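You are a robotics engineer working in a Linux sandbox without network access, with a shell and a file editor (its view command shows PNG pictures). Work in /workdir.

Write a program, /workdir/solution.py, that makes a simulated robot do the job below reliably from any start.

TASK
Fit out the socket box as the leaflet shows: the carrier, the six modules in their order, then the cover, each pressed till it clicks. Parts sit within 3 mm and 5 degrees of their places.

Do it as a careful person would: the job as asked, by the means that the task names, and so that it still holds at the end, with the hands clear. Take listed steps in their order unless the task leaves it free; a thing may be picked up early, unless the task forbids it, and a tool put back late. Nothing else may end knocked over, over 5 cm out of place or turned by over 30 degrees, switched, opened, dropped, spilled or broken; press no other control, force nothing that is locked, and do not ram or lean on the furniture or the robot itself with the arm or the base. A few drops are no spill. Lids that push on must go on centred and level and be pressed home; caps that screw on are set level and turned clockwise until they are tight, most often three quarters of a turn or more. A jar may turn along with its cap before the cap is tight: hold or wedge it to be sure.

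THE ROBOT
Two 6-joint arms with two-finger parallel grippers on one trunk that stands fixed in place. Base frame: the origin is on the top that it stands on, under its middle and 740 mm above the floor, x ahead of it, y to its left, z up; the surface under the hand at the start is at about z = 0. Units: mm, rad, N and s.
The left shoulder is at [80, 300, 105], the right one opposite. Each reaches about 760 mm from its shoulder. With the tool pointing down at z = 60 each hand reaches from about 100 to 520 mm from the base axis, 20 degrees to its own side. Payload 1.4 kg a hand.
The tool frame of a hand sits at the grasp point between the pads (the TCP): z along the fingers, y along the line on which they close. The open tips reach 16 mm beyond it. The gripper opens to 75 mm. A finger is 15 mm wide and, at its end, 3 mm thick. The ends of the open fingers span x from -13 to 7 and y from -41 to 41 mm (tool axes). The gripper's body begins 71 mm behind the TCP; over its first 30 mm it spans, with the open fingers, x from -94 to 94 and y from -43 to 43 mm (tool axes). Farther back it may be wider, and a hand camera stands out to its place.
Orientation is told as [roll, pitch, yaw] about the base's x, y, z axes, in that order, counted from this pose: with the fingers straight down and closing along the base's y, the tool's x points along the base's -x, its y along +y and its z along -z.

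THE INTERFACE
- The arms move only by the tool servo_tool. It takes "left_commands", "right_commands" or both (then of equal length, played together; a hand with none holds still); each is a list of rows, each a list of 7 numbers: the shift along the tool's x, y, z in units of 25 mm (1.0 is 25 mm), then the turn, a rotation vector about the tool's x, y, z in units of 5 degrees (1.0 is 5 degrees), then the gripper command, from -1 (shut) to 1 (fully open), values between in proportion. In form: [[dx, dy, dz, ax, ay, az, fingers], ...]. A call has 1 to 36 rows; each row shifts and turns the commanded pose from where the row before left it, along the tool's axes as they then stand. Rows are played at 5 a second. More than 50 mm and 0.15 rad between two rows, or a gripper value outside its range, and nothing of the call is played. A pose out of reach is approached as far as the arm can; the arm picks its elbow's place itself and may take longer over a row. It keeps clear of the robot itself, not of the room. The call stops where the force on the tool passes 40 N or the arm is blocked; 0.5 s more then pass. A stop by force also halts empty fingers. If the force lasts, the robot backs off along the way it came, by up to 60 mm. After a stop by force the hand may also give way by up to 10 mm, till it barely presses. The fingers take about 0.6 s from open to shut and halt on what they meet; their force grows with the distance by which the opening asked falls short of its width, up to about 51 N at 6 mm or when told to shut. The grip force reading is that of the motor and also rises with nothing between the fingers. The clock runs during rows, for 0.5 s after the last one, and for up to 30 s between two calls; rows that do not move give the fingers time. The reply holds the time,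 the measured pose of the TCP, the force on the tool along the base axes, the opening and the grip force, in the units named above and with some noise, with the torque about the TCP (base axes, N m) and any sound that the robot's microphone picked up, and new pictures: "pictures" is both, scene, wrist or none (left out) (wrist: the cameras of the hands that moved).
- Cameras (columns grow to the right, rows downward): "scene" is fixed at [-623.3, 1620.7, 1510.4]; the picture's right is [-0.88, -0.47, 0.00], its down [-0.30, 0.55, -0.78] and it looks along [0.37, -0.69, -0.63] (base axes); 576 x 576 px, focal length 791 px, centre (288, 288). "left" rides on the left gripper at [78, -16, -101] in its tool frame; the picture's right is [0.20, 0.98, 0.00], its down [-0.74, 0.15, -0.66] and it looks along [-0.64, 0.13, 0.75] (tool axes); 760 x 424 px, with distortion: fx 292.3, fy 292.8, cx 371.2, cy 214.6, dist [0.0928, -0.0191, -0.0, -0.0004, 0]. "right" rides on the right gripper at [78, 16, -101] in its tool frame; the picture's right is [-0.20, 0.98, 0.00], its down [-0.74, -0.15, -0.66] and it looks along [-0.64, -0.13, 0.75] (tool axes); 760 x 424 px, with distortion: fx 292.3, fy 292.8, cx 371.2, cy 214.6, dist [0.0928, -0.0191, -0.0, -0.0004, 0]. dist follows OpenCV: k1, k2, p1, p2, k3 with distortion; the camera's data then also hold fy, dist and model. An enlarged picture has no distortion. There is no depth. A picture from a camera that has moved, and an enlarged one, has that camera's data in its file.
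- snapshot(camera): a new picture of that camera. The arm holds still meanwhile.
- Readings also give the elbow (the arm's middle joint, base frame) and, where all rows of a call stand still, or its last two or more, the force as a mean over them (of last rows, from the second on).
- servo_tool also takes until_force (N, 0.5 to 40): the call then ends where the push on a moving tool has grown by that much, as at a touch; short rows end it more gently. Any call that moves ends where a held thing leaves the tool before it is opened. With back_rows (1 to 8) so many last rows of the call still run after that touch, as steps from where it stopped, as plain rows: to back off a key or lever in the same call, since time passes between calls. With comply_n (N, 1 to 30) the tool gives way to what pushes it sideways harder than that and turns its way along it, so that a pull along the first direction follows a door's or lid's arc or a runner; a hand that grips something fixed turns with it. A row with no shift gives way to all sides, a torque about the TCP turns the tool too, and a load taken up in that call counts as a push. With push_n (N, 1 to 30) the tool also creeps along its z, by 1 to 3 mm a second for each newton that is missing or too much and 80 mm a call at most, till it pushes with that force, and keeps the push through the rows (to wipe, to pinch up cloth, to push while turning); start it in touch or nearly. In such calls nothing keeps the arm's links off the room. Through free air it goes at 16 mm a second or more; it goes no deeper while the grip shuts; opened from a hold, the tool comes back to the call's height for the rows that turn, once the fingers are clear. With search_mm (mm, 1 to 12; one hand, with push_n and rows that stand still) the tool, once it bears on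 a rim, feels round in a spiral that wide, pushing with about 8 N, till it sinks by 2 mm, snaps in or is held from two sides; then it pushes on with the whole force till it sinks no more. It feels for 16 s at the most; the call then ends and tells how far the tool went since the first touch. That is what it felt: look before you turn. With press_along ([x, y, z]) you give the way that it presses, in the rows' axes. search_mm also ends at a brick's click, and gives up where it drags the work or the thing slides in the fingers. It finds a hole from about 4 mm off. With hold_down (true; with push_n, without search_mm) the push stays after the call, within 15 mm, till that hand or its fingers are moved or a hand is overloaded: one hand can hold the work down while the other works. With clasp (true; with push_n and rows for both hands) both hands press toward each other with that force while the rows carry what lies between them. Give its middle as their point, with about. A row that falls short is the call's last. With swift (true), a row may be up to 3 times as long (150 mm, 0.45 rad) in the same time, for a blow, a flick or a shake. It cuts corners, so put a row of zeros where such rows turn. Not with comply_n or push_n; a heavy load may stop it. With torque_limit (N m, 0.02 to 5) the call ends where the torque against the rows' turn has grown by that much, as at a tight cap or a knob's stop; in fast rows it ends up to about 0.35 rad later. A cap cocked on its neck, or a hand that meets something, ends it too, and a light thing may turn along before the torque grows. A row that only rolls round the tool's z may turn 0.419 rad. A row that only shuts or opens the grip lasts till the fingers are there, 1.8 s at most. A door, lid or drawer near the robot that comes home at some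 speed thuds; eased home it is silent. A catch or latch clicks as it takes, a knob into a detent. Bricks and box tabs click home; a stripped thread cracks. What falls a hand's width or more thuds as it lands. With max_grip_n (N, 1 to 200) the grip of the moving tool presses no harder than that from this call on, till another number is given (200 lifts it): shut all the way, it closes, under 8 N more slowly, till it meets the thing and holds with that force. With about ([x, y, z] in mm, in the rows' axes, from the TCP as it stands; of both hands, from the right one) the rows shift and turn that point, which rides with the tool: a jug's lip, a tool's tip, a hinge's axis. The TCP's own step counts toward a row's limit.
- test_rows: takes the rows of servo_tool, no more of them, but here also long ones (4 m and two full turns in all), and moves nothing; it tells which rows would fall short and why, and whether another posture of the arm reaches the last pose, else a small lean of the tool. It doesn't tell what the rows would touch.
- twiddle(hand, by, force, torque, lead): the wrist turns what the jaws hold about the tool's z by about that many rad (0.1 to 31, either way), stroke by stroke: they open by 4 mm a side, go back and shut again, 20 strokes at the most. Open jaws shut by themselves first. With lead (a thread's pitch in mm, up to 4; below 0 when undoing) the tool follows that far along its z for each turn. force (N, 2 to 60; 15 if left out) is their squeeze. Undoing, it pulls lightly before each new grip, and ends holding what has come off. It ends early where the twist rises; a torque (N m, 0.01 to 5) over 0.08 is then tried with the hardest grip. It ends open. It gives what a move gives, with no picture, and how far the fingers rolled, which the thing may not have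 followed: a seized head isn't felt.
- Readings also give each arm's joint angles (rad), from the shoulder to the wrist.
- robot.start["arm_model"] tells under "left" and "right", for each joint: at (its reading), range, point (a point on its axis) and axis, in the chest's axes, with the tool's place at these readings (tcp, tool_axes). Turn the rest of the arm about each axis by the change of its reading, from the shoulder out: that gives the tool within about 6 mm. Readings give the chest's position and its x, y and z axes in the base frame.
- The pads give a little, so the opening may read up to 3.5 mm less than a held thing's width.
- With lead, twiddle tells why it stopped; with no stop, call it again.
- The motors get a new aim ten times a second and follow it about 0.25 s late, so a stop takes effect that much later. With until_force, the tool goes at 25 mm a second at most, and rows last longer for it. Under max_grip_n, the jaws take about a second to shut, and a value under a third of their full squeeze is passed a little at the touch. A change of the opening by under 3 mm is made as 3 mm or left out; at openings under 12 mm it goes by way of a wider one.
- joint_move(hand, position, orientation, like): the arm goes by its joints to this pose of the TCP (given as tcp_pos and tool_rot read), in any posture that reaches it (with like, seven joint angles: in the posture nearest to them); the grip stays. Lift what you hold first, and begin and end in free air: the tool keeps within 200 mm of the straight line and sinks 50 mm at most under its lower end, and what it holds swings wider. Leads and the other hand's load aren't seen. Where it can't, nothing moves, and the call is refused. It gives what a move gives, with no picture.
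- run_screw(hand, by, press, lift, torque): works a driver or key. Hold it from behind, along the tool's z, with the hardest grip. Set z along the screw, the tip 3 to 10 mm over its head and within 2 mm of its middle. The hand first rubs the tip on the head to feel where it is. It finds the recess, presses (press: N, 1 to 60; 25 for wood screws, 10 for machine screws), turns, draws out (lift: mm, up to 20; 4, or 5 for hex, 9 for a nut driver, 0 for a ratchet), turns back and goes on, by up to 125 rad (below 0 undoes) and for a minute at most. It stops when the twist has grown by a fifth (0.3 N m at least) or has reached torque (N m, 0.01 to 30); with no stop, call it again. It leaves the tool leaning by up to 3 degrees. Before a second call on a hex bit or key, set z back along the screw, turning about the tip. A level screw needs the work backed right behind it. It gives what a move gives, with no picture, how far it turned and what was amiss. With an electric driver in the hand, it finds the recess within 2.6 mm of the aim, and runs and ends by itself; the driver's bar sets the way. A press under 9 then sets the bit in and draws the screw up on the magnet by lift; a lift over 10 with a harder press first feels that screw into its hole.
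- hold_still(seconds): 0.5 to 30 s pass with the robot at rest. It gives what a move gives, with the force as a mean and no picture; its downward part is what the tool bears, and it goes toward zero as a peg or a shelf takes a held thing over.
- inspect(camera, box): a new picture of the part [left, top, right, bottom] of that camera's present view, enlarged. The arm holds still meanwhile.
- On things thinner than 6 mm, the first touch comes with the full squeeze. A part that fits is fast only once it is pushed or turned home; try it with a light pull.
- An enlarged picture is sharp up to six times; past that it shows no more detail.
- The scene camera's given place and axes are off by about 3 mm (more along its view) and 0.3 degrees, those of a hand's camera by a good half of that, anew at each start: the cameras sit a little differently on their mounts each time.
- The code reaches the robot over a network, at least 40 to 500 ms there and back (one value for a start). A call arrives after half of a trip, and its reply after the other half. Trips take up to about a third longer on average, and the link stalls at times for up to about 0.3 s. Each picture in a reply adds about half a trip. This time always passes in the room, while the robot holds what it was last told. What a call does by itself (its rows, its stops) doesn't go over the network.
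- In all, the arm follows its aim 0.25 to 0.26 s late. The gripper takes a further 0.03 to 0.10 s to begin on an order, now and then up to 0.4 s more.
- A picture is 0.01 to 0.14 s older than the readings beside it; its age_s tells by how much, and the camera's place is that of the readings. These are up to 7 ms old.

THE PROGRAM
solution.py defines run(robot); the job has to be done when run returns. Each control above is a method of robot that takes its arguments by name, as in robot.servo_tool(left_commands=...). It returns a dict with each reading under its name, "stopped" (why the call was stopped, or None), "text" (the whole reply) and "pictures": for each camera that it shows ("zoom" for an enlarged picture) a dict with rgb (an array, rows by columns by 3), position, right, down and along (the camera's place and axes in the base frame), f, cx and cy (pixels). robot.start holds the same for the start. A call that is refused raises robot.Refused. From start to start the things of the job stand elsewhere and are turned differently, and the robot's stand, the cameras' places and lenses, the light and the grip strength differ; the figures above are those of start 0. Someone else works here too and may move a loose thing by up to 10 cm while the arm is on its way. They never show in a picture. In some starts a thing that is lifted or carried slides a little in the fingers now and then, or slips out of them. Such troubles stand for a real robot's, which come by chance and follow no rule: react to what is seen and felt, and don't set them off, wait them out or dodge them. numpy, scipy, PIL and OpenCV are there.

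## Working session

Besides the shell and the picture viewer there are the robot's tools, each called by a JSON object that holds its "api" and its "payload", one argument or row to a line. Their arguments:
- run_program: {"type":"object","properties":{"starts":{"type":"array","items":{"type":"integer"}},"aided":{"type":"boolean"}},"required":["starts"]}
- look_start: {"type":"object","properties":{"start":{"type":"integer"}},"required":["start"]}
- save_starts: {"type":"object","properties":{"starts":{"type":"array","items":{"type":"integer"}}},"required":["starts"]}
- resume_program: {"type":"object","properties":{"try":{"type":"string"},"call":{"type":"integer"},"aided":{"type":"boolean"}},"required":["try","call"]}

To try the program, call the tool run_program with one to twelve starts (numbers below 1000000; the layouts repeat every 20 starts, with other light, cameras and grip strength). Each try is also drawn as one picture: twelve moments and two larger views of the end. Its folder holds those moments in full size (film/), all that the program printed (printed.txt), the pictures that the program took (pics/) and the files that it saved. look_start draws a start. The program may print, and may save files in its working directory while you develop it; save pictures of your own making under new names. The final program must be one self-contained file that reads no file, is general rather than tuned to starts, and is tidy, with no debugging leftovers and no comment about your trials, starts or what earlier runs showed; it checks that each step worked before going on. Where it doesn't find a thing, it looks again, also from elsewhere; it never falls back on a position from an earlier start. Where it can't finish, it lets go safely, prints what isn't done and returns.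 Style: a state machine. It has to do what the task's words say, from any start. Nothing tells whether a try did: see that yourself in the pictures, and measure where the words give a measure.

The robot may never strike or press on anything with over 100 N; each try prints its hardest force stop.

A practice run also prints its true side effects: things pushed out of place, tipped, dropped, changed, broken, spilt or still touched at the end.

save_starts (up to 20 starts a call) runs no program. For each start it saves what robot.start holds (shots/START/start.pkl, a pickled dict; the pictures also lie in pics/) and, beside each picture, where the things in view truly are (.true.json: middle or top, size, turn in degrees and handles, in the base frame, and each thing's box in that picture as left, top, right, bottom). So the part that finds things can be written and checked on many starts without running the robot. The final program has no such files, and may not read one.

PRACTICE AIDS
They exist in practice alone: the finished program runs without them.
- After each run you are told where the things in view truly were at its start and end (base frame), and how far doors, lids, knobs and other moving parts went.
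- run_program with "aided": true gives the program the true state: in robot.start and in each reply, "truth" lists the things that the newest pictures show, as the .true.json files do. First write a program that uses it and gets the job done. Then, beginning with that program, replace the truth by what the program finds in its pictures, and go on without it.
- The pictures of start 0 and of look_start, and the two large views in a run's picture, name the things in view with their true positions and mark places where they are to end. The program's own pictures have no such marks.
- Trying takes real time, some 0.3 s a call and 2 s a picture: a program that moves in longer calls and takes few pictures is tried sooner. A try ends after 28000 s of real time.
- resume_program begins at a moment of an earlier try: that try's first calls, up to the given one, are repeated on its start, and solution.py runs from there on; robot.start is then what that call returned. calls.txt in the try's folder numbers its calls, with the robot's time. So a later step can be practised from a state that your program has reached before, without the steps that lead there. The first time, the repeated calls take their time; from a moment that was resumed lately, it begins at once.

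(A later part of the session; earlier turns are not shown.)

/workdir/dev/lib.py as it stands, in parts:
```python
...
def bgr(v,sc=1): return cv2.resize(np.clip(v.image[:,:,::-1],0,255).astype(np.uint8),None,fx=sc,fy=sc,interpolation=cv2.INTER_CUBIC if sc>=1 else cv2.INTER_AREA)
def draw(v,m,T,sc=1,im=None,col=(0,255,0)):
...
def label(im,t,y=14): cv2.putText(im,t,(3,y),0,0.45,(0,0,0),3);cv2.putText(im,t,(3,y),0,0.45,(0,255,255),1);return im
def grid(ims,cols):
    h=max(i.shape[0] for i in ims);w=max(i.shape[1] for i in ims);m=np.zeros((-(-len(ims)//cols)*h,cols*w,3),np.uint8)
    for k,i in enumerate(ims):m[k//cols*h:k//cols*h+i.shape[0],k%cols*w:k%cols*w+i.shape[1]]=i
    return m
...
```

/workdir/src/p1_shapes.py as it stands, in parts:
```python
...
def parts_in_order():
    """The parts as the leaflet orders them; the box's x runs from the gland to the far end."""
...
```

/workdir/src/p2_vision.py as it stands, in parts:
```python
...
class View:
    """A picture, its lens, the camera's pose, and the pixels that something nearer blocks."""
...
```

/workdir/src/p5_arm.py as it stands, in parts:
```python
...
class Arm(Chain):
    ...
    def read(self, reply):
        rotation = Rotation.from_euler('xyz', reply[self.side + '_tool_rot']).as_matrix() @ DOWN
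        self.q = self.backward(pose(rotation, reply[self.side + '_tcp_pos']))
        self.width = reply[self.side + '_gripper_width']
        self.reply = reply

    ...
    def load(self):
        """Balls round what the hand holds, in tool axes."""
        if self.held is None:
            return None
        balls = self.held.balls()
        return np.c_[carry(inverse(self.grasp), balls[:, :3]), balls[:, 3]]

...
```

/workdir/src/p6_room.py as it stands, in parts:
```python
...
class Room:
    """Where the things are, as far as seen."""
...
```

```bash
cd /workdir && cat src/p6*.py src/p7*.py
```

```text
# ---------------------------------------------------------------- what stands on the table

class Room:
    """Where the things are, as far as seen."""

    STANDS = [(shift(5, 0, 300), np.array([62.0, 62, 300])),
              *((shift(60, side * 300, 5), np.array([40.0, 104, 10])) for side in (1, -1))]

    def __init__(self, arms):
        self.arms, self.parts = arms, parts_in_order()
        self.box_shape, self.leaflet_shape = box_shape(), leaflet_shape()
        self.box, self.leaflet, self.boards = None, None, []

    @property
    def loose(self):
        """The parts that are known to lie about."""
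        held = [arm.held for arm in self.arms]
        return [part for part in self.parts if part.pose is not None and not part.fitted and part not in held]

    def assembly(self):
        """The shape of the box with what has been fitted to it."""
        shape = Shape()
        shape.add(self.box_shape, np.zeros(3))
        shape.spots = self.box_shape.spots
        for part in self.parts:
            if part.fitted:
                shape.add(part.shape, part.seat[:3, 3])
        return shape.finish(3)

    def box_blocks(self):
        blocks = [(shift(z=PLATE_TOP / 2), (140, 60, PLATE_TOP / 2)), (shift(z=RIM / 2), (105, 30, RIM / 2)),
                  (shift(-117, 0, 38), (13, 12, 12))]
        blocks += [part.block(part.seat) for part in self.parts if part.fitted]
        return [(self.box @ placed, np.array(half, float)) for placed, half in blocks]

    def standing_blocks(self, without=()):
        """All that rises above the table and the boards."""
        if self.leaflet is None:
            return self.STANDS + [(shift(300, 0, 0), np.array([400.0, 900, 85])), (shift(630, 0, 150), np.array([130.0, 500, 150]))]
        leaflet = [(self.leaflet @ SHEET @ shift(0, 150, -20), np.array([220.0, 163, 27])),
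                   (self.leaflet @ shift(0, 40, 80), np.array([212.0, 65, 80]))]
        return self.STANDS + self.box_blocks() + leaflet + [part.block(part.pose) for part in self.loose if part not in without]

    def obstacles(self, arm, without=(), floor=0, planning=False):
        """What that arm can run into, leaving out the parts named."""
        blocks = self.standing_blocks(without) + [(placed @ shift(*shape.centre), shape.half) for placed, shape in self.boards]
        other = self.arms[arm is self.arms[0]]
        shoulder, elbow, pitch, wrist, _, tool = other.frames(other.parked if planning else other.q)
        hand = carry(tool, other.hand_balls(FULL_OPEN)[:, :3])
        for points in (np.array([other.base, shoulder, elbow]), np.array([elbow, pitch, wrist]), hand):
            low, high = points.min(0) - 55, points.max(0) + 55
            blocks.append((shift(*(low + high) / 2), (high - low) / 2))
        return Obstacles(blocks, floor)

    def level(self, points):
        """The height of the flat top under each point; not a number near an edge or off the known table."""
        flats = [(placed, shape.half[:2], BOARD_TOP) for placed, shape in self.boards] + [(self.leaflet, (210, 96), np.nan)]
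        known = [carry(placed, CORNERS * (*half, 0)) for placed, half, _ in flats]
        known += [carry(placed, CORNERS * half) for placed, half in self.STANDS + self.box_blocks()]
        sides = ConvexHull(np.vstack(known)[:, :2]).equations
        height = np.where((points[..., :2] @ sides[:, :2].T + sides[:, 2]).max(-1) < -10, 0.0, np.nan)
        for placed, half, top in flats:
            beyond = (np.abs(carry(inverse(placed), points)[..., :2]) - half).max(-1)
            height = np.where(beyond < -12, top, np.where(beyond < 12, np.nan, height))
        return height

    def update_views(self, views):
        """Gives the hand cameras' views their poses by the newest calibration."""
        for view in views:
            if view.arm:
                view.camera = view.arm.tool_at(view.joints) @ view.arm.mount

    def block_fixed(self, views, box=True):
        hulls = [carry(placed, CORNERS * half) for placed, half in self.STANDS + (self.box_blocks() if box else [])]
        hulls.append(carry(self.leaflet @ SHEET, (0, 152.5, 0) + CORNERS * (210, 152.5, 1)))
        for view in views:
            view.block(hulls, 3)

    def block_nearer(self, view, part):
        """Blocks what stands between the camera and a part."""
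        eye, hulls = view.camera[:3, 3], []
        for other in self.loose:
            if other is not part and length(other.middle - eye) < length(part.middle - eye):
                hulls += other.shape.hulls(other.pose)
        view.block(hulls, 0.5)

    def find_boards(self, views):
        """Finds the boards on which the frames and the modules were laid out."""
        top_map, self.boards = TopMap(views, BOARD_TOP), []
        for shape, frames in ((board_shape(125, 110), True), (board_shape(110, 100), False)):
            middles = [part.middle for part in self.loose if part.frame == frames]
            zone, found = top_map.within(np.mean(middles or [self.box[:3, 3]], axis=0), 110), []
            for placed in top_map.places(shape, BOARD_TOP, np.arange(0, 180, 2) * DEG, 8, zone):
                fits = [seek_near(view, shape, placed, 10, 0, (10, 10, 2, 0.01, 0.01, 0.04))
                        for view in best_views(views, shape, placed, 4)]
                if fits:
                    placed = fused(fits)
                    merits = [Fit(fit.view, shape, placed, (2, 2, 1, 0.005, 0.005, 0.005), (2, 1)).edges for fit in fits]
                    found.append((np.mean(merits), flat_pose(*placed[:2, 3], 0, yaw_of(placed))))
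            if found:
                self.boards.append((max(found, key=lambda entry: entry[0])[1], shape))


# ---------------------------------------------------------------- choosing grasps and places

HOVER, FINGER_ROOM = 45.0, 11.0
PAD = np.array([1.0, 0, 11])


def hover_over(tools, height=HOVER):
    """The tool poses raised, in the plane between the fingers."""
    closing = tools[..., :3, 1]
    return pose(position=height * unit(EZ - closing * closing[..., 2:])) @ tools


class Grasps:
    """The ways to hold a part: tool poses in its axes, widths, drawbacks, and which can seat it."""

    def __init__(self, part):
        rows, half = [], part.shape.half
        if part.frame:
            tips = 7.5 if part.paint == 'dark' else 7
            for yaw, lean, along in product((0, 180), range(-30, 31, 10), (0, -25, 25, -50, 50)):
                rows.append((yaw, lean, along, tips + self.overhang(lean), 2 * half[1], (along / 25) ** 2 + (lean / 20) ** 2, 1))
        for yaw, lean in () if part.frame else product((0, 180, 90, 270), range(-170, 181, 10)):
            width = 2 * half[1 if yaw % 180 == 0 else 0]
            if abs(lean) <= 30:
                rows.append((yaw, lean, 0, CAP_FOOT + 2 + self.overhang(lean), width, (lean / 25) ** 2, yaw % 180 == 0))
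            elif abs(lean) <= 120:
                rows.append((yaw, lean, 2.5 * np.sign(lean), 32, width, 0.5, 0))
            else:
                rows.append((yaw, lean, 0, 10, width - 3, 1, 0))
        yaw, lean, aside, height, self.widths, self.drawbacks, seats = np.array(rows, float).T
        self.poses = pose(turns(2, yaw * DEG)) @ pose(turns(1, lean * DEG) @ DOWN, np.c_[aside, 0 * aside, height]) @ shift(*-PAD)
        self.seats = seats > 0

    @staticmethod
    def overhang(lean):
        """How far a fingertip reaches below the middle of its pad."""
        return 5 * np.cos(lean * DEG) + 6 * abs(np.sin(lean * DEG))


class Plan:
    """What it costs to get a part to its seat, from each grasp and from each free place on the table."""

    SETTING_DOWN, ASKEW = 5.0, 2.0

    def __init__(self, room, part):
        self.room, self.part, self.grasps = room, part, Grasps(part)
        self.seating = np.array([self.seat_costs(arm, self.grasps.poses, self.grasps.widths) for arm in room.arms])
        self.seating[:, ~self.grasps.seats] = np.inf
        self.onward, self.places, self.from_place = self.seating, None, None
        if part in room.loose and self.choices().min() > self.SETTING_DOWN:
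            self.add_places()

    def strain(self, arm, tools, widths, hover=HOVER, without=()):
        """How risky it is to come down to each of these tool poses; infinite where it can't be done."""
        costs = np.full(len(tools), np.inf)
        index = np.nonzero((tools[:, 2, 2] < -0.45) & (length(tools[:, :3, 3] - arm.base) < 700))[0]
        index = index[arm.slack(arm.backward(tools[index])) > -0.1]
        low, high = arm.joints_for(tools[index]), arm.joints_for(hover_over(tools[index], hover))
        slack = np.minimum(arm.slack(low), arm.slack(high))
        obstacles = self.room.obstacles(arm, (self.part, *without), planning=True)
        for width in np.unique(widths[index]):
            own = (slack > 0.03) & (widths[index] == width)
            if own.any():
                gap = np.min([arm.clearance(q[own], obstacles, min(width + FINGER_ROOM, FULL_OPEN), wary=2.5)
                              for q in (low, (low + high) / 2)], axis=0)
                costs[index[own]] = np.where(gap > 0.7, (0.1 / slack[own]) ** 2 + (3 / np.maximum(gap, 0.7)) ** 2, np.inf)
        return costs + 1 + tools[:, 2, 2]

    def seat_costs(self, arm, grasps, widths):
        return self.strain(arm, shift(z=5) @ self.room.box @ self.part.seat @ grasps, widths, self.part.entry - 5)

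    def hold_costs(self, places, without=()):
        """The cost of each grasp by each arm at each of these poses of the part."""
        tools, widths = (places[:, None] @ self.grasps.poses).reshape(-1, 4, 4), np.tile(self.grasps.widths, len(places))
        return np.array([self.strain(arm, tools, widths, without=without).reshape(len(places), -1) for arm in self.room.arms])

    def picks(self, without=()):
        """The cost of taking the part from where it lies, by arm and grasp."""
        return self.hold_costs(self.part.pose[None], without)[:, 0] + self.grasps.drawbacks

    def choices(self, without=()):
        return self.picks(without) + self.onward

    def free_places(self):
        """Poses in which the part could rest on a flat top, clear of other things."""
        part, shape, places = self.part, self.part.shape, []
        standing = Obstacles(self.room.standing_blocks((part,)), -1000)
        spots, chosen = np.array(list(product(range(140, 520, 10), range(-560, 680, 10), [20.0]))), []
        spots = spots[np.ptp(self.room.level(spots[:, None] + CORNERS * 18), axis=1) == 0]
        room = np.minimum(standing.gaps(spots[:, None])[:, 0], 80)
        while room.max() > 40:
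            chosen.append(spots[room.argmax()] * (1, 1, 0))
            room[length(spots[:, :2] - chosen[-1][:2]) < 48] = 0
        spots = np.reshape(chosen, (-1, 3))
        rests = [(np.eye(3), np.pi)] + ([] if part.frame or part.socket else [(turns(1, 85 * DEG), 2 * np.pi)])
        for rotation in np.vstack([turns(2, np.arange(12) * span / 12) @ rest for rest, span in rests]):
            corners = (shape.corners - shape.centre) @ rotation.T
            levels = self.room.level(spots[:, None] + corners * (1 if part.frame else 0.7))
            flat = np.ptp(levels, axis=1) == 0
            placed = pose(rotation, spots[flat] + (levels[flat, :1] - corners[:, 2].min()) * EZ - rotation @ shape.centre)
            places.append(placed[standing.gaps(carry(placed, part.balls()[:, :3])).min(1) > 28])
        return np.vstack(places)

    def add_places(self):
        """Also weighs the ways that set the part down once or twice."""
        self.places = self.free_places()
        if not len(self.places):
            return
        holds = self.hold_costs(self.places)
        puts = holds
        if not self.part.frame:
            by_lean = holds.reshape(*holds.shape[:2], 4, -1)
            askew = np.minimum(np.roll(by_lean, 1, -1), np.roll(by_lean, -1, -1)).reshape(holds.shape)
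            puts = np.minimum(holds, askew + self.ASKEW)
        for _ in range(2):
            self.from_place = (holds + self.grasps.drawbacks + self.onward[:, None]).min((0, 2))
            self.onward = np.minimum(self.seating, (puts + self.from_place[:, None]).min(1) + self.SETTING_DOWN)

    def best_place(self, arm):
        """Where to set down what that arm holds: the cost, and the part's pose when it is let go."""
        if self.places is None:
            self.add_places()
        tilts = (0,) if self.part.frame else (0, 5, -5, 10, -10)
        options = []
        for tilt, twin in product(tilts if len(self.places) else (), (np.eye(4), HALF_TURN)):
            turned = self.places @ twin
            axis = arm.grasp[:3, 1]
            poses = shift(z=abs(tilt) * 0.15) @ turned @ nudged(np.eye(4), np.r_[0, 0, 0, axis * tilt * DEG], self.part.shape.centre)
            costs = self.strain(arm, poses @ arm.grasp, np.full(len(poses), arm.width)) + self.ASKEW * (tilt / 10) ** 2
            costs += np.minimum(self.from_place, 1000)
            options.append((costs.min() + self.SETTING_DOWN, poses[costs.argmin()]))
        return min(options, key=lambda option: option[0], default=(np.inf, None))
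```

```bash
cd /workdir && cat src/p8*.py
```

```text
# ---------------------------------------------------------------- the job

class Job:
    """The state machine. Each state does one step, checks it and returns the next state."""

    def __init__(self, robot):
        self.robot, self.rng = robot, np.random.default_rng(0)
        self.arms = [Arm(robot, 'left'), Arm(robot, 'right')]
        self.room = Room(self.arms)
        self.arm = self.part = self.plan = self.choice = self.place = None
        self.clicked = False

    # ------------------------------------------------------------ getting about

    def travel(self, arm, goal):
        """Takes the arm to these joint angles by a clear way, with the other arm out of the way."""
        self.park(self.arms[arm is self.arms[0]])
        self.move(arm, goal)

    def move(self, arm, goal):
        if arm.slack(goal) < -0.01:
            raise Interrupted('a pose is out of reach')
        if not arm.in_step:
            arm.get_in_step()
        corners = arm.route(arm.q, goal, self.room.obstacles(arm, floor=45), max(arm.width, arm.opening), arm.load, self.rng)
        if corners is None:
            raise Interrupted('no clear way')
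        arm.go(corners)

    def park(self, arm):
        if np.abs(arm.parked - arm.q).max() > 0.15:
            self.move(arm, arm.parked)
            arm.in_step = False

    def sweep(self, arm):
        """Pictures of all that lies within the arm's reach."""
        views = []
        if arm.held is None:
            arm.set_fingers(0)
        for reach, height, lean, headings in ((190, 200, 14, (-55, -15, 25, 60)), (290, 215, 22, (50, 17, -17, -50))):
            for heading in headings:
                self.travel(arm, arm.outlook(heading * DEG, reach, height, lean * DEG))
                views.append(self.without_load(arm.look()))
        return views

    @staticmethod
    def without_load(view):
        arm = view.arm
        if arm.held:
            view.block(arm.held.shape.hulls(arm.tool @ inverse(arm.grasp)), 1.5)
        return view

    def viewpoints(self, arm, shape, placed, count, nearest, farthest):
        """Joint angles from which the camera sees much of a shape, as unlike each other as may be."""
        rng, n, middle = self.rng, 3000, carry(placed, shape.centre)
        rotations = (turns(0, rng.uniform(-0.6, 0.6, n)) @ turns(1, rng.uniform(-0.6, 0.6, n))
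                     @ turns(2, rng.uniform(-np.pi, np.pi, n)) @ DOWN)
        rays = unit(arm.lens.rays(np.c_[rng.uniform(200, 560, n), rng.uniform(70, 170, n)])) @ arm.mount[:3, :3].T
        offsets = rays * rng.uniform(nearest, farthest, (n, 1)) + arm.mount[:3, 3]
        joints = arm.joints_for(pose(rotations, middle - (rotations @ offsets[..., None])[..., 0]))
        joints, chosen = joints[arm.slack(joints) > 0.12], []
        if len(joints):
            cameras = arm.tool_at(joints) @ arm.mount
            sights = cameras[:, :3, 3] - middle
            shown = arm.lens.shows(arm.lens.project(carry(inverse(cameras) @ placed, shape.points[::8]))).mean(1)
            merit = shown - length(sights) / 900 + np.minimum(unit(sights)[:, 2], 0.8)
            merit[arm.clearance(joints, self.room.obstacles(arm, floor=60, planning=True), FULL_OPEN) < 25] = -9
            traits = joints if count > 3 else 2 * unit(sights)
            for _ in range(count):
                novelty = np.min([length(traits - traits[k]) for k in chosen], axis=0) if chosen else 0
                best = np.argmax(merit + 0.35 * np.minimum(novelty, 1.2))
                if merit[best] > -9:
                    chosen.append(best)
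                    merit[best] = -9
        return sorted(joints[chosen], key=lambda q: q[5])

    # ------------------------------------------------------------ looking

    def scene_view(self, middle, half):
        wide = View.of(self.robot.start['pictures']['scene'])
        box = frame_round(wide.pixels(middle + CORNERS * half), wide.size)
        return View.of(self.robot.inspect(camera='scene', box=box)['pictures']['zoom'])

    def locate_box(self, views):
        """Finds the box anywhere in the views."""
        shape, best = self.room.assembly(), None
        for view in best_views(views, shape, shift(270, 50), 9):
            best = best_of([best, find_box(view, shape)])
            if best.edges > 0.6 and best.seen > 0.6:
                break
        if best is None or best.edges < 0.45:
            raise Interrupted('the box is not in sight')
        self.room.box = right_way_round(views, shape, flat_pose(*best.pose[:2, 3], 0, yaw_of(best.pose)))

    def calibrate(self, views):
        """Calibrates the arms on the box, from the views given and from more that are taken for it."""
        room, shape = self.room, self.room.box_shape
        calibration = Calibration(self.arms, room.box)

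        def sight(view):
            known = sum(sighting[0] is view.arm for sighting in calibration.sightings) > 1
            room.update_views([view])
            fit = seek_near(view, shape, room.box, 25 if known else 70, (3 if known else 7) * DEG, (30, 30, 15, 0.06, 0.06, 0.1))
            good = fit.edges > 0.6 and fit.seen > 0.4
            if good:
                calibration.add(fit)
                calibration.solve()
                room.box = calibration.box
            return good

        for arm in self.arms:
            for view in best_views([view for view in views if view.arm is arm], shape, room.box, 4):
                sight(view)
        for arm in self.arms:
            failures = 0
            for goal in self.viewpoints(arm, shape, room.box, 8, 200, 420):
                self.travel(arm, goal)
                failures += not sight(arm.look_at(carry(room.box, shape.corners)))
                if failures > 2:
                    raise Interrupted('the box is not where it was')
        room.update_views(views)

    def study(self, part, guess):
        """Looks closely at a place from two sides; notes the part's pose if it lies there."""
        shape, views = part.shape, []
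        middle = carry(guess, shape.centre)
        for arm in sorted(self.arms, key=lambda arm: length(arm.base - middle)):
            for goal in [] if views or arm.held else self.viewpoints(arm, shape, guess, 2, 190, 400):
                self.travel(arm, goal)
                views.append(arm.look_at(middle + (carry(guess, shape.corners) - middle) * (1.2 if part.frame else 1.7)))
        merit, placed = recognise(views, part, guess) if views else (0, None)
        self.note('study', part, merit, placed, views, guess)
        if merit > 0.5:
            part.pose = placed
        return merit > 0.5

    def note(self, *what):
        pass

    def find_parts(self, views):
        """Finds each part that is neither fitted nor held, the most distinctive first."""
        room = self.room
        wanted = [part for part in room.parts if not part.fitted and all(arm.held is not part for arm in self.arms)]
        for part in wanted:
            part.pose = None
        room.block_fixed(views)
        for part in sorted(wanted, key=lambda part: (not part.frame, part.paint in ('white', 'dark'), part.paint == 'dark')):
            taken = [other.middle for other in room.loose if not other.frame]
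            if any(self.study(part, guess) for guess in islice(candidates(views, part, taken), 4)):
                for view in views:
                    view.block(part.shape.hulls(part.pose), 1)

    def watch(self, arm, part):
        """Fits a loose part anew from where the hand is."""
        view = arm.look_at(part.middle + (carry(part.pose, part.shape.corners) - part.middle) * (1.1 if part.frame else 1.5))
        self.room.block_nearer(view, part)
        fit = seek_near(view, part.shape, part.pose, 12, (3 if part.frame else 10) * DEG, (8, 8, 4, 0.08, 0.08, 0.15))
        merit, placed = fit.score / ramp(fit.seen, -0.1, 0.6), fit.pose
        if merit < 0.55 and not part.frame:
            merit, placed = max((merit, placed), recognise([view], part, part.pose), key=lambda entry: entry[0])
        self.note('watch', part, merit, placed, [view], part.pose)
        if merit < 0.45 or fit.seen < 0.2:
            part.pose = None
            raise Interrupted(f'the {part.name} is not where it was')
        part.pose = placed

    def check_hold(self, arm, view=None):
        """Checks that the part is still in the fingers, and sees how it sits there."""
        part, tool = arm.held, arm.tool
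        if arm.width < arm.held_width - 6:
            arm.held = part.pose = None
            raise Interrupted(f'the {part.name} is not in the fingers')
        placed = tool @ inverse(arm.grasp)
        view = view or arm.look_at(part.shape.corners @ placed[:3, :3].T * 1.0 + placed[:3, 3] + CORNERS * 8)
        view.blocked, tool = view.behind_fingers, arm.tool
        placed = tool @ inverse(arm.grasp)
        swings = np.arange(-3, 4) * (2 if part.frame else 6) * DEG
        guesses = [nudged(tool, np.array([0, 0, 0, 0, swing, 0]), PAD) @ inverse(arm.grasp) for swing in swings]
        guesses.sort(key=lambda guess: length(step_between(guess, placed)))
        fit = seek(view, part.shape, guesses, 8, (4, 2, 3, 0.03, 0.15, 0.03), 3, tool)[0]
        self.note('hold', part, fit.score, fit.pose, [view], placed)
        if fit.edges > 0.4:
            arm.grasp = inverse(fit.pose) @ tool

    def watch_box(self, arm):
        """Fits the box anew from where the hand is."""
        room = self.room
        view, shape = self.without_load(arm.look()), room.assembly()
        fit = seek_near(view, shape, room.box, 8, 1.5 * DEG, (5, 5, 4, 0.015, 0.015, 0.03))
        self.note('box', self.part, fit.edges, fit.pose, [view], room.box)
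        if fit.edges < 0.45 or fit.seen < 0.1:
            raise Interrupted('the box is not where it was')
        room.box = fit.pose

    # ------------------------------------------------------------ states

    def survey(self):
        """Looks over the table, finds the box, calibrates the arms on it and finds the rest."""
        room, views = self.room, []
        for arm in self.arms:
            self.park(arm)
        scene = [self.scene_view((270, 50, 30), (140, 210, 0)), self.scene_view((540, 80, 130), (60, 350, 130))]
        table = np.array(list(product(range(120, 400, 10), range(-450, 450, 10), [0.0])))
        for arm in self.arms:
            own = self.sweep(arm)
            arm.tint = np.median(np.vstack([sample(view.image, view.pixels(table))[
                view.shows(view.pixels(table)) & (length(table - view.camera[:3, 3]) < 450)] for view in own]), axis=0)
            for view in own:
                view.balance(arm.tint)
            views += own
        self.locate_box(views + scene[:1])
        self.calibrate(views)
        room.leaflet = find_leaflet(views + scene[1:], room.leaflet_shape)
        if room.leaflet is None:
            raise Interrupted('the leaflet is not in sight')
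        self.find_parts(views)
        room.find_boards(views)
        self.note('survey', views)
        return self.choose

    def search(self):
        """Looks for the box and the parts again."""
        views = [view for arm in self.arms for view in self.sweep(arm)]
        self.locate_box(views)
        self.find_parts(views)
        return self.choose

    def choose(self):
        """Picks the next part, and the arm and grasp to take it with."""
        holding = [arm for arm in self.arms if arm.held]
        if holding:
            self.arm, self.part = holding[0], holding[0].held
            self.plan = Plan(self.room, self.part)
            return self.carry
        self.part = next((part for part in self.room.parts if not part.fitted), None)
        if self.part is None:
            return None
        if self.part.pose is None:
            raise Interrupted(f'the {self.part.name} is not in sight')
        self.plan = Plan(self.room, self.part)
        costs = self.plan.choices()
        if costs.min() == np.inf:
            raise Interrupted(f'the {self.part.name} is out of reach')
        side, self.choice = np.unravel_index(costs.argmin(), costs.shape)
        self.arm = self.arms[side]
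        self.note('choice', costs.min())
        return self.pick

    def pick(self):
        """Comes over the part, looks, goes down, grips and lifts."""
        arm, part, grasps = self.arm, self.part, self.plan.grasps
        width = grasps.widths[self.choice]
        self.travel(arm, arm.joints_for(hover_over(part.pose @ grasps.poses[self.choice])))
        arm.set_fingers(min(width + FINGER_ROOM, FULL_OPEN))
        self.watch(arm, part)
        goal, costs = part.pose @ grasps.poses[self.choice], self.plan.choices()
        way = step_between(arm.tool, hover_over(goal))
        if length(way[:3]) > 20 or length(way[3:]) > 15 * DEG or not costs[self.arms.index(arm), self.choice] < costs.min() + 8:
            return self.choose
        arm.line(hover_over(goal, 30))
        arm.line(hover_over(goal, 18))
        self.watch(arm, part)
        goal = part.pose @ grasps.poses[self.choice]
        arm.line(hover_over(goal, 13))
        arm.settle(hover_over(goal, 13), PAD, 25, 1.2)
        arm.line(goal, 6)
        arm.settle(goal, PAD, 25, 1.2)
        miss = carry(goal, PAD) - carry(arm.tool, PAD)
        self.note('down', miss)
        if length(miss) > 4:
            raise Interrupted(f'the fingers did not get round the {part.name}')
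        arm.set_fingers(0)
        self.note('grip', arm.width, width)
        if not width - 5 < arm.width < width + 2.5:
            raise Interrupted(f'the fingers did not close on the {part.name}')
        arm.held, arm.held_width, arm.grasp = part, arm.width, inverse(part.pose) @ arm.tool
        arm.line(hover_over(arm.tool))
        self.check_hold(arm)
        return self.carry

    def carry(self):
        """Decides between taking the part to its seat and setting it down for a better grasp."""
        arm, part = self.arm, self.part
        twins = np.array([arm.grasp, HALF_TURN @ arm.grasp])
        costs = self.plan.seat_costs(arm, twins, np.full(2, arm.width))
        upright = arm.grasp[2, 2] < -np.cos(38 * DEG) and abs(arm.grasp[1, 1]) > 0.9
        seating = costs.min() if upright and part is self.next_part() else np.inf
        if seating > Plan.SETTING_DOWN:
            cost, self.place = self.plan.best_place(arm)
            self.note('carry', seating, cost)
            if cost < seating:
                return self.set_down
        if seating == np.inf:
            raise Interrupted(f'there is no place for the {part.name}')
        arm.grasp = twins[costs.argmin()]
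        return self.insert

    def next_part(self):
        return next((part for part in self.room.parts if not part.fitted), None)

    def set_down(self):
        """Sets the part down, lets go and sees how it stands."""
        arm, part = self.arm, self.part
        self.travel(arm, arm.joints_for(hover_over(self.place @ arm.grasp)))
        self.check_hold(arm)
        goal = self.place @ arm.grasp
        arm.line(hover_over(goal, 8))
        arm.line(hover_over(goal, -1), 4)
        arm.relax()
        part.pose = arm.tool @ inverse(arm.grasp)
        self.let_go(arm, HOVER)
        self.watch(arm, part)
        return self.choose

    def let_go(self, arm, rise):
        arm.held = None
        arm.set_fingers(min(arm.held_width + FINGER_ROOM + 2, FULL_OPEN))
        arm.line(hover_over(arm.tool, rise))

    def over_seat(self, height):
        return self.room.box @ shift(z=height) @ self.part.seat @ self.arm.grasp

    def insert(self):
        """Steers the part over its place by sight and lowers it in."""
        arm, part = self.arm, self.part
        self.travel(arm, arm.joints_for(self.over_seat(part.entry)))
        for height, tolerance in ((part.entry - 3, 1.5), (part.mouth + 3, 0.8), (part.mouth + 2.5, 0.6)):
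            self.watch_box(arm)
            self.check_hold(arm)
            goal = self.over_seat(height)
            if length(step_between(arm.tool, goal)[:3]) > 2.5:
                arm.line(goal, 6)
            ok = arm.settle(goal, carry(inverse(arm.grasp), np.zeros(3)), part.shape.half[0], tolerance)
            self.note('over', ok)
        self.clicked = arm.line(self.over_seat(0), 4)
        self.note('lowered', self.clicked)
        return self.press

    def press(self):
        """Presses the part home through the grip."""
        arm, part = self.arm, self.part
        rest = arm.joints_for(self.over_seat(0))
        for force in (6, 12, 18, 24, 30):
            if self.clicked:
                break
            self.clicked = arm.push(force, PAD, rest)
            self.note('pushed', force, self.clicked)
        arm.relax()
        part.pose = arm.tool @ inverse(arm.grasp)
        self.let_go(arm, 30)
        return self.verify

    def verify(self):
        """Sees whether the part sits in its place."""
        arm, part = self.arm, self.part
        self.watch_box(arm)
        part.pose = self.room.box @ part.seat
        self.watch(arm, part)
        self.note('verify', step_between(self.room.box @ part.seat, part.pose))
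        part.fitted = True
        arm.line(hover_over(arm.tool, 20))
        return self.choose
```

```bash
cd /workdir && cat dev/guard.py dev/hooks.py dev/x3.py dev/lib.py; ls runs | tail -8; ls runs/015_start2 | head -20
```

```text
import faulthandler as _fh, os as _os
_os.environ['OMP_NUM_THREADS']=_os.environ['OPENBLAS_NUM_THREADS']='1'
_fh.dump_traceback_later(1500,exit=True)
import pickle as _pk,time as _tm,re as _re,copy as _cp
np.set_printoptions(precision=1,suppress=True,linewidth=190)
cv2.setNumThreads(1)
K6=np.array([1,1,1,57.3,57.3,57.3]);LOG=[];_T0=_tm.process_time();TR={};NC=[0];PL=[]
def say(*a):print(f'[{NC[0]} {_tm.process_time()-_T0:.0f}]',*a,flush=True)
def tname(n):return n.split()[-1] if n in('socket box','socket strip leaflet') else n.split()[1]+'board' if 'board' in n else n.split()[0]
def ttruth(r):return {tname(t['name']):t for t in r.get('truth') or []}
def keep(**k):LOG.append(k)
class Spy:
    def __init__(s,r):s.r=r;s.start=r.start;s.Refused=r.Refused;TR.update(ttruth(r.start))
    def __getattr__(s,n):
        if n[0]=='_':raise AttributeError(n)
        def call(**k):
            try:o=getattr(s.r,n)(**k)
            except s.Refused as e:say('REFUSED',n,e);raise
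            NC[0]+=1;TR.update(ttruth(o))
            extra=[l for l in o['text'].split('\n') if not _re.match(r'(time|left_|right_|chest|(left|right) joints allow)',l)]
            if n in('servo_tool','joint_move') and (extra or o['stopped']):say('TEXT',o['stopped'],' | '.join(extra)[:300])
            return o
        return call
def packview(v):
    d=dict(v.__dict__);d['arm']=v.arm and v.arm.side;d['image']=cv2.imencode('.jpg',np.clip(v.image,0,255).round().astype(np.uint8),[1,97,cv2.IMWRITE_JPEG_SAMPLING_FACTOR,cv2.IMWRITE_JPEG_SAMPLING_FACTOR_444])[1]
    for k in('blocked','behind_fingers'):
        if k in d:d[k]=cv2.imencode('.png',d[k])[1]
    return d
def vs(part,P):
    t=TR.get(part.name.split()[0])
    return f"{carry(P,part.shape.centre)-t['centre']} tilt {tilt_of(P)/DEG:.0f}/{t['tilt']} yaw {(yaw_of(P)/DEG-t['yaw']+90)%180-90:.0f}" if t and P is not None else ''
def report(job):
    room=job.room
    for n,P,c in[('box',room.box,np.array([0,0,29.])),('leaflet',room.leaflet,np.array([0,0,133.]))]+[('moduleboard' if s.half[0]<120 else 'coverboard',P,s.centre) for P,s in room.boards]:
        t=TR.get(n)
        if t:say(n,carry(P,c)-t['centre'],f'yaw {(yaw_of(P)/DEG-t["yaw"]+180)%360-180:.1f}')
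    say('missing',[p.name for p in room.parts if p.pose is None])
    for a in job.arms:say(a.side,a.calibration[:6]/DEG,a.calibration[9:15]*K6,a.calibration[15:]*K6)
def _note(job,tag,*w):
    arm=job.arm;room=job.room
    off=lambda:step_between(room.box@job.part.seat,arm.tool@inverse(arm.grasp))*K6
    if tag in('study','watch','hold','box'):
        part,m,P,views,guess=w
        keep(tag=tag,n=NC[0],part=part.name,m=m,P=P,guess=guess,views=[packview(v) for v in views],tool=arm and arm.tool,fitted=[p.fitted for p in room.parts],box=room.box,truth=dict(TR),width=arm and arm.width)
        if P is None:return say(tag,part.name,'no view')
        d=step_between(guess,P,part.shape.centre if tag!='box' else part.seat[:3,3]+26*EZ)*K6
        say(tag,part.name.split()[0],f'{m:.2f}',d if tag!='study' else '',vs(part,P) if tag in('study','watch') else f'inhand {carry(inverse(arm.tool)@P,part.shape.centre)} {(inverse(arm.tool)@P)[1,:3]*57.3}' if tag=='hold' else '')
    elif tag=='survey':keep(tag=tag,views=[packview(v) for v in w[0]],truth=dict(TR),parts=[p.pose for p in room.parts],box=room.box,leaflet=room.leaflet,cal=[a.calibration for a in job.arms]);report(job)
    elif tag=='choice':g=job.plan.grasps.poses[job.choice];say('CHOICE',job.part.name,arm.side,f'cost {w[0]:.1f} lean {np.arccos(-g[2,2])/DEG:.0f} tool tilt {np.arccos(-(job.part.pose@g)[2,2])/DEG:.0f} seat',job.plan.seating[job.arms.index(arm),job.choice])
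    elif tag in('over','lowered','pushed'):say(tag,*w,off(),'F',arm.reply[arm.side+'_wrist_force'],'w',arm.width)
    elif tag=='verify':say(tag,w[0]*K6,*w[1:])
    else:say(tag,*w)
Job.note=_note
def dump():_pk.dump(LOG,open('log.pkl','wb'))
def checkpoint(job,name):
    r=job.robot;job.robot=None
    for a in job.arms:a.robot=None;a.reply={k:v for k,v in a.reply.items() if k!='pictures'};a.lens.image=None
    _pk.dump((job,name,NC[0],TR),open(f'ck{NC[0]}.pkl','wb'));job.robot=r
    for a in job.arms:a.robot=r
def run(robot):
    job=Job(Spy(robot));state=job.survey
    try:
        for k in range(60):
            say('==',state.__name__);state=state()
            if state is None or STOP(job,state):break
    except Interrupted as e:say('INTERRUPTED',e)
    finally:dump()
STOP=lambda job,state:job.room.parts[2].fitted
import os,glob,json,pickle,time,sys
os.environ['OMP_NUM_THREADS']=os.environ['OPENBLAS_NUM_THREADS']='1'
for _f in sorted(glob.glob('/workdir/src/p*.py')): exec(compile(open(_f).read(),_f,'exec'))
cv2.setNumThreads(1)
np.set_printoptions(precision=2,suppress=True,linewidth=190)
LAY=[0,1,2,6,7,9,11,12,13,19]
def truth(s):
    T={}
    for c in('scene','left','right'):
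        for t in json.load(open(f'/workdir/shots/{s%20}/pics/000_{c}.true.json'))['things']:
            n=t['name'];T[n.split()[-1] if n in('socket box','socket strip leaflet') else n.split()[1]+'board' if 'board' in n else n.split()[0]]=t
    return T
def szooms(s): return dict(zip(['box','carrier','cover','board','leaflet'],sorted(glob.glob(f'/workdir/runs/008_start{s}/pics/*zoom.png'))))
def loadpic(f):
    p=json.load(open(f[:-4]+'.json'));p['rgb']=cv2.imread(f)[:,:,::-1].copy();return p
def loadpng(f): return View.of(loadpic(f))
def bgr(v,sc=1): return cv2.resize(np.clip(v.image[:,:,::-1],0,255).astype(np.uint8),None,fx=sc,fy=sc,interpolation=cv2.INTER_CUBIC if sc>=1 else cv2.INTER_AREA)
def draw(v,m,T,sc=1,im=None,col=(0,255,0)):
    if im is None: im=bgr(v,sc)
    X=inverse(v.camera)@T
    ok=~m.hides(m.points,inverse(X)[:3,3])
    for p,d in zip(m.points[ok],m.tangents[ok]):
        P=carry(X,np.array([p-d*.7,p+d*.7]))
        if P[0,2]<20:continue
        a,b=(v.project(P)+.5)*sc-.5
        if abs(a).max()<5000: cv2.line(im,tuple((a*16).astype(int)),tuple((b*16).astype(int)),col,1,cv2.LINE_AA,4)
    return im
def label(im,t,y=14): cv2.putText(im,t,(3,y),0,0.45,(0,0,0),3);cv2.putText(im,t,(3,y),0,0.45,(0,255,255),1);return im
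def grid(ims,cols):
    h=max(i.shape[0] for i in ims);w=max(i.shape[1] for i in ims);m=np.zeros((-(-len(ims)//cols)*h,cols*w,3),np.uint8)
    for k,i in enumerate(ims):m[k//cols*h:k//cols*h+i.shape[0],k%cols*w:k%cols*w+i.shape[1]]=i
    return m
def loadlog(run):
    L=[e for e in pickle.load(open(f'/workdir/runs/{run}/log.pkl','rb')) if 'pic' in e]
    for e in L:e['pic']['rgb']=cv2.imdecode(e['pic']['rgb'],1)
    return L
def bundle(make,D,obs,reaches,prior=(30,30,30,.2,.2,.2),quiet=False):
    """obs: [view,pose]; fits the dims in D"""
    D=dict(D);free=list(D);n=len(free)
    for reach in reaches:
        m=make(**D);dP=[]
        cnt=None
        ends=lambda m:np.array(m.lines)
        E0=ends(m);sp=None
        # per-point line index and fraction
        li=[];fr=[];k=0
        for j,(a,b) in enumerate(m.lines):
            c=1
            t=(m.points[k]-a)@(b-a)/((b-a)@(b-a));c=int(round(.5/t))
            li+=[j]*c;fr+=[(i+.5)/c for i in range(c)];k+=c
        li=np.array(li);fr=np.array(fr)[:,None]
        for k in free:
            dE=(ends(make(**{**D,k:D[k]+.001}))-E0)/.001;dP.append(dE[li,0]*(1-fr)+dE[li,1]*fr)
        dP=np.array(dP);A=np.eye(n)*.3;b=np.zeros(n);sc=[]
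        for o in obs:
            f=Fit(o[0],m,o[1],prior,[reach,reach],False);o[1]=f.pose;sc.append(f.edges)
            r,Jp=f.misses();Jd=(dP[:,f.index]*Jp[:,:3]).sum(2).T
            s=max(reach/o[0].grain(f.pose[:3,3]),.9);w=np.sqrt(f.strength/(1+(r/(.7*s))**2))/s
            Jp=np.vstack([Jp*w[:,None],np.diag(1/np.array(prior))]);Jd=np.vstack([Jd*w[:,None],np.zeros((6,n))]);r=np.r_[r*w,np.zeros(6)]
            Q,_=np.linalg.qr(Jp);Jd-=Q@(Q.T@Jd);r=r-Q@(Q.T@r);A+=Jd.T@Jd;b+=Jd.T@r
        for k,x in zip(free,-np.linalg.solve(A,b)):D[k]+=x
    sd=np.sqrt(np.diag(np.linalg.inv(A)))
    print(' '.join(f'{k}={D[k]:.2f}({e:.2f})' for k,e in zip(free,sd)),'scores',np.percentile(sc,[0,10,50,90]))
    return D
def read_pose(r,side): return pose(Rotation.from_euler('xyz',r[side+'_tool_rot']).as_matrix()@DOWN,r[side+'_tcp_pos'])
def mount(side,s=0):
    st=pickle.load(open(f'/workdir/shots/{s%20}/start.pkl','rb'));return inverse(read_pose(st,side))@View.of(st['pictures'][side]).camera
MOUNT={s:mount(s) for s in('left','right')}
def handview(p,side,w):
    v=View.of(p);T=v.camera@inverse(MOUNT[side]);v.block([carry(T,h) for h in finger_hulls(w)+[body_hull()]],2.5);v.side=side;v.q=Chain(side).backward(T);return v
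def sweepviews(run,n=16):
    fs=sorted(glob.glob(f'/workdir/runs/{run}/pics/*left.png')+glob.glob(f'/workdir/runs/{run}/pics/*right.png'))
    return [handview(loadpic(f),'left' if 'left' in f else 'right',0) for f in fs if '/000_' not in f][:n]
012_start21
012_start29
013_start21
013_start29
014_start21
014_start32
015_start1
015_start2
calls.txt
film
film.png
log.pkl
pics
printed.txt
solution.py
```

```bash
cd /workdir && cat runs/015_start2/printed.txt | cut -c1-220; tail -30 runs/015_start2/calls.txt | cut -c1-200
```

```text
[0 0] == survey
[87 16] study cover 0.73  [0.7 1.9 1.6] tilt 0/0 yaw -1
[91 19] study carrier 0.74  [0.2 1.8 0.7] tilt 0/0 yaw -0
[98 21] study yellow 0.59  [-1.4 -0.   1.5] tilt 82/85 yaw -8
[103 23] study green 0.61  [-1.1  0.6 -0.8] tilt 84/85 yaw -2
[107 24] study blue 0.53  [0.9 1.5 0.9] tilt 84/84 yaw -1
[111 26] study red 0.67  [-1.4  1.2 -0.3] tilt 1/0 yaw -0
[116 28] study white 0.64  [-1.1 -1.3  0.7] tilt 1/0 yaw -0
[120 30] study black 0.63  [ 1.3  5.  -1.7] tilt 95/93 yaw 4
[120 35] box [0.7 2.2 0.8] yaw 0.2
[120 35] leaflet [ 3.8 -8.7  0. ] yaw -0.6
[120 35] coverboard [ 2.1  3.2 -0.5] yaw 179.9
[120 35] moduleboard [-1.4  1.9 -0.5] yaw 179.7
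[120 35] missing []
[120 35] left [ 0.7  0.2 -0.4 -4.  -2.   2.5] [ 0.2  1.4 -0.6  0.1 -0.1 -0. ] [-16.5   1.2  -0.7   0.4  -0.6   0. ]
[120 35] right [-0.1 -0.2  0.3  1.3 -0.7 -7.8] [-1.4  1.4 -0.2  0.2 -0.2 -0. ] [ 7.2  6.5 -3.2 -0.5 -0.5 -0. ]
[120 35] == choose
[120 36] CHOICE carrier left cost 6.9 lean 10 tool tilt 10 seat 2.179019865648155
[120 36] == pick
[125 36] watch carrier 0.70 [-1.8  0.4  1.5 -1.2  0.8  0. ] [-1.6  2.   2.3] tilt 1/0 yaw -0
[128 36] watch carrier 0.67 [0.  0.5 1.  0.1 0.2 0.3] [-1.7  2.6  3.2] tilt 2/0 yaw -0
[130 36] down [0.8 0.3 1. ]
[131 36] grip 51.0 52.0
[133 36] hold carrier 0.70 [ 0.1  0.3 -0.5 -0.8 -0.3  0.3] inhand [48.2  0.3 25.5] [ 0.4 57.3  0.9]
[133 36] == carry
[133 36] == insert
[136 36] box carrier 0.71 [-6.4  1.7  0.1  0.   1.1 -0. ] 
[137 36] hold carrier 0.70 [-0.  -0.3  0.3  0.7  0.2  0.1] inhand [48.2 -0.  25.2] [ 0.5 57.3  0.1]
[139 36] over True [-0.5  1.  25.3 -0.2 -0.2 -0.1] F [-2.1, 0.9, -3.4] w 51.0
[140 36] box carrier 0.72 [ 3.8 -0.6  0.8 -0.3 -1.8  0.3] 
[141 37] hold carrier 0.70 [ 0.   0.1 -0.3  0.  -0.1 -0.1] inhand [48.2  0.1 25.4] [ 0.4 57.3  0.1]
[147 37] over True [ 0.5 -0.3  9.3 -0.2 -0.1 -0.1] F [1.5, -6.4, 0.4] w 51.0
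[148 37] box carrier 0.72 [-7.2 -0.1  0.3  0.2  2.8  0. ] 
[149 37] hold carrier 0.67 [ 0.3 -0.   0.  -0.1  0.2  0. ] inhand [47.9  0.  25.4] [ 0.4 57.3  0.2]
[162 37] over False [ 7.1  0.4  5.7  0.3 -1.9 -0.2] F [-1.5, 3.8, -0.9] w 51.0
[163 37] lowered False [ 6.8  0.3  1.6  0.2 -1.7 -0.1] F [-2.7, 0.1, 8.3] w 51.0
[163 37] == press
[164 37] pushed 6 False [ 7.8 -0.3  0.6 -0.2 -1.6 -0.3] F [-1.8, -0.1, 13.8] w 51.0
[165 37] pushed 12 False [ 8.  -1.5 -0.4 -0.6 -1.6 -0.2] F [-2.3, -0.6, 20.7] w 51.0
[166 37] pushed 18 False [ 9.3 -4.  -5.6 -1.2 -1.9 -0.2] F [-2.1, 0.1, 25.1] w 51.0
[167 37] pushed 24 False [ 9.3 -5.  -6.5 -1.6 -1.9 -0.2] F [-2.5, 2.1, 29.3] w 51.0
[168 37] pushed 30 False [ 9.5 -5.9 -7.5 -1.8 -1.9 -0.2] F [-1.5, 0.8, 35.6] w 51.0
[171 37] == verify
[172 37] box carrier 0.61 [ 4.  -0.1 -1.1  0.4 -0.8 -0.1] 
[173 37] watch carrier 0.75 [ 5.4  0.3  2.5  3.3 -0.8  0.1] [0.4 0.8 2. ] tilt 4/0 yaw 0
[173 37] verify [ 5.5  0.7  2.5  3.3 -0.8  0.1]
[174 37] == choose
[174 37] CHOICE white socket right cost 1.1 lean 20 tool tilt 20 seat 0.34979707192040754
[174 37] == pick
[180 38] watch white 0.57 [   0.4   -3.4    0.2   -0.5   -0.  -179.8] [-2.   2.   0.9] tilt 1/0 yaw -0
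[180 38] == choose
[180 38] CHOICE white socket right cost 4.0 lean 10 tool tilt 9 seat 2.0872805721274803
[180 38] == pick
[182 38] watch white 0.56 [-1.5 -0.1  1.5 -0.5  0.7 -0. ] [-3.5  1.7  2.4] tilt 1/0 yaw -0
[185 38] watch white 0.61 [  0.6  -1.1  -0.6  -0.    0.2 179.8] [-2.8  0.6  1.9] tilt 1/0 yaw -0
[212 38] down [15.1 20.6 -8.1]
[212 38] INTERRUPTED the fingers did not get round the white socket
183 409.8 s servo_tool
184 411.8 s servo_tool
185 412.0 s inspect
186 420.5 s servo_tool
187 428.6 s servo_tool
188 430.4 s servo_tool
189 431.6 s servo_tool
190 432.8 s servo_tool
191 433.9 s servo_tool
192 435.1 s servo_tool
193 436.3 s servo_tool
194 437.4 s servo_tool
195 438.6 s servo_tool
196 439.8 s servo_tool
197 440.9 s servo_tool
198 442.1 s servo_tool
199 443.2 s servo_tool
200 444.4 s servo_tool
201 445.6 s servo_tool
202 446.8 s servo_tool
203 447.9 s servo_tool
204 449.1 s servo_tool
205 450.3 s servo_tool
206 451.6 s servo_tool
207 452.9 s servo_tool
208 454.0 s servo_tool
209 455.2 s servo_tool
210 456.4 s servo_tool
211 457.6 s servo_tool
212 458.7 s servo_tool
```

View /workdir/runs/015_start2/film.png

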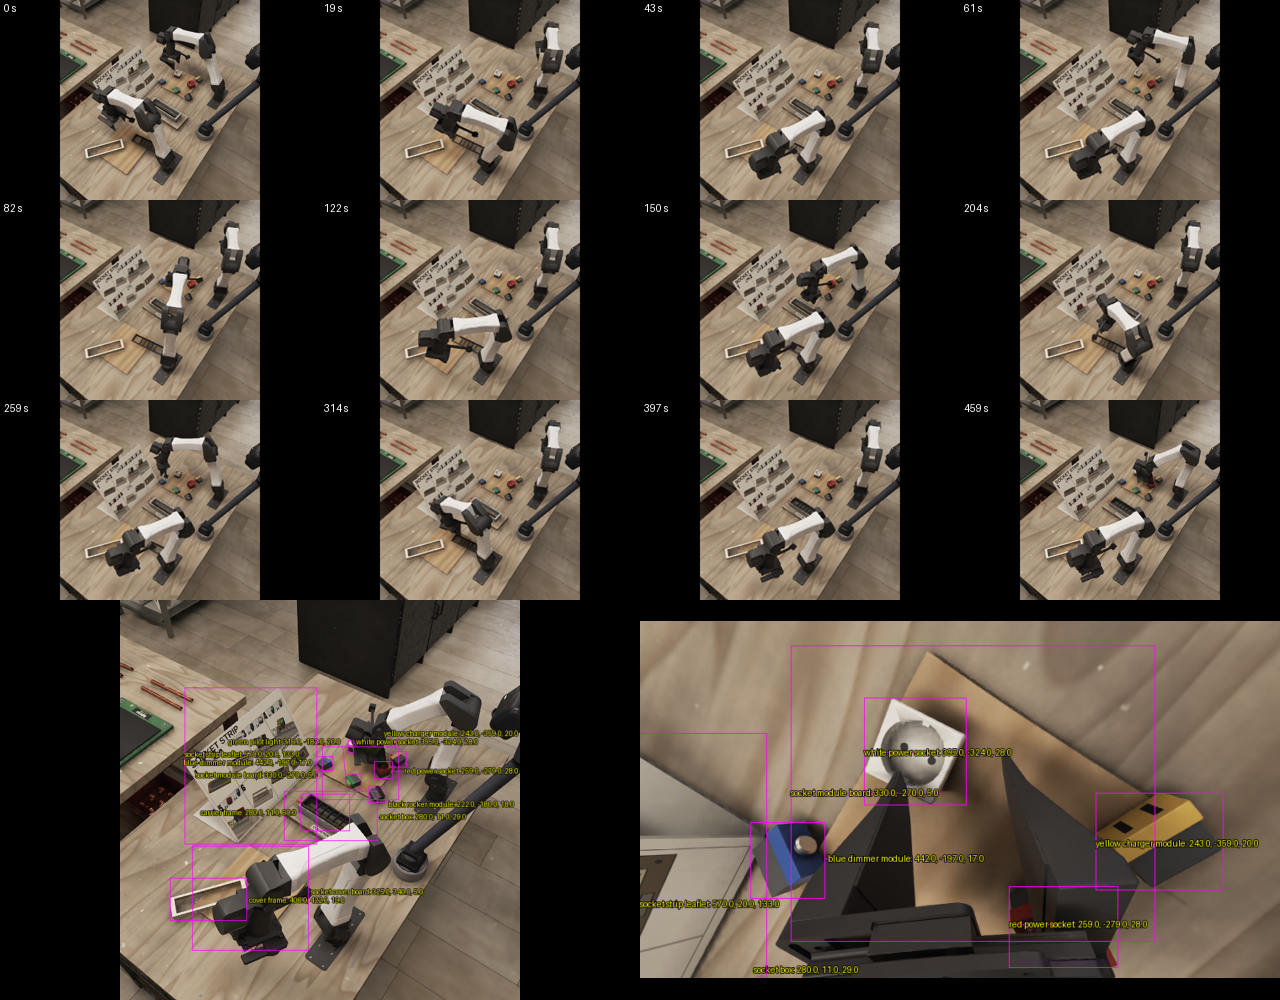

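```bash
cd /workdir && cat >> dev/lib.py <<'E'
def unpack(d):
    v=View.__new__(View);v.__dict__.update(d);v.image=cv2.imdecode(d['image'],1).astype(np.float32)
    for k in('blocked','behind_fingers'):
        if k in d:setattr(v,k,cv2.imdecode(d[k],0))
    return v
def runlog(run,tags=None):
    L=[e for e in pickle.load(open(f'/workdir/runs/{run}/log.pkl','rb')) if tags is None or e['tag'] in tags]
    for e in L:e['views']=[unpack(v) for v in e.get('views',[])]
    return L
PARTS={p.name:p for p in parts_in_order()}
K6=np.array([1,1,1,57.3,57.3,57.3])
def assembly(fitted):
    r=Room([None,None])
    for p,f in zip(r.parts,fitted):p.fitted=f
    return r.assembly()
def shown(e,k=0,sc=1,raw=False):
    v=e['views'][k];m=assembly(e['fitted']) if e['tag']=='box' else PARTS[e['part']].shape
    im=bgr(v,sc)
    if not raw:
        b=cv2.resize(v.blocked,im.shape[1::-1])>0;im[b]=im[b]*.7+np.array([0,0,40])
        if e['P'] is not None:draw(v,m,e['P'],sc,im)
    return label(im,f"{e['n']} {e['tag']} {e['part']} {e['m']:.2f}")
E
cat > dev/v1.py <<'E'
exec(open('/workdir/dev/lib.py').read())
L=runlog('015_start2',['box'])
cv2.imwrite('/workdir/pics/a.png',grid([shown(e,raw=r) for e in L[:4] for r in (1,0)],2))
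E
python3 dev/v1.py
```

```text
(no output)
```

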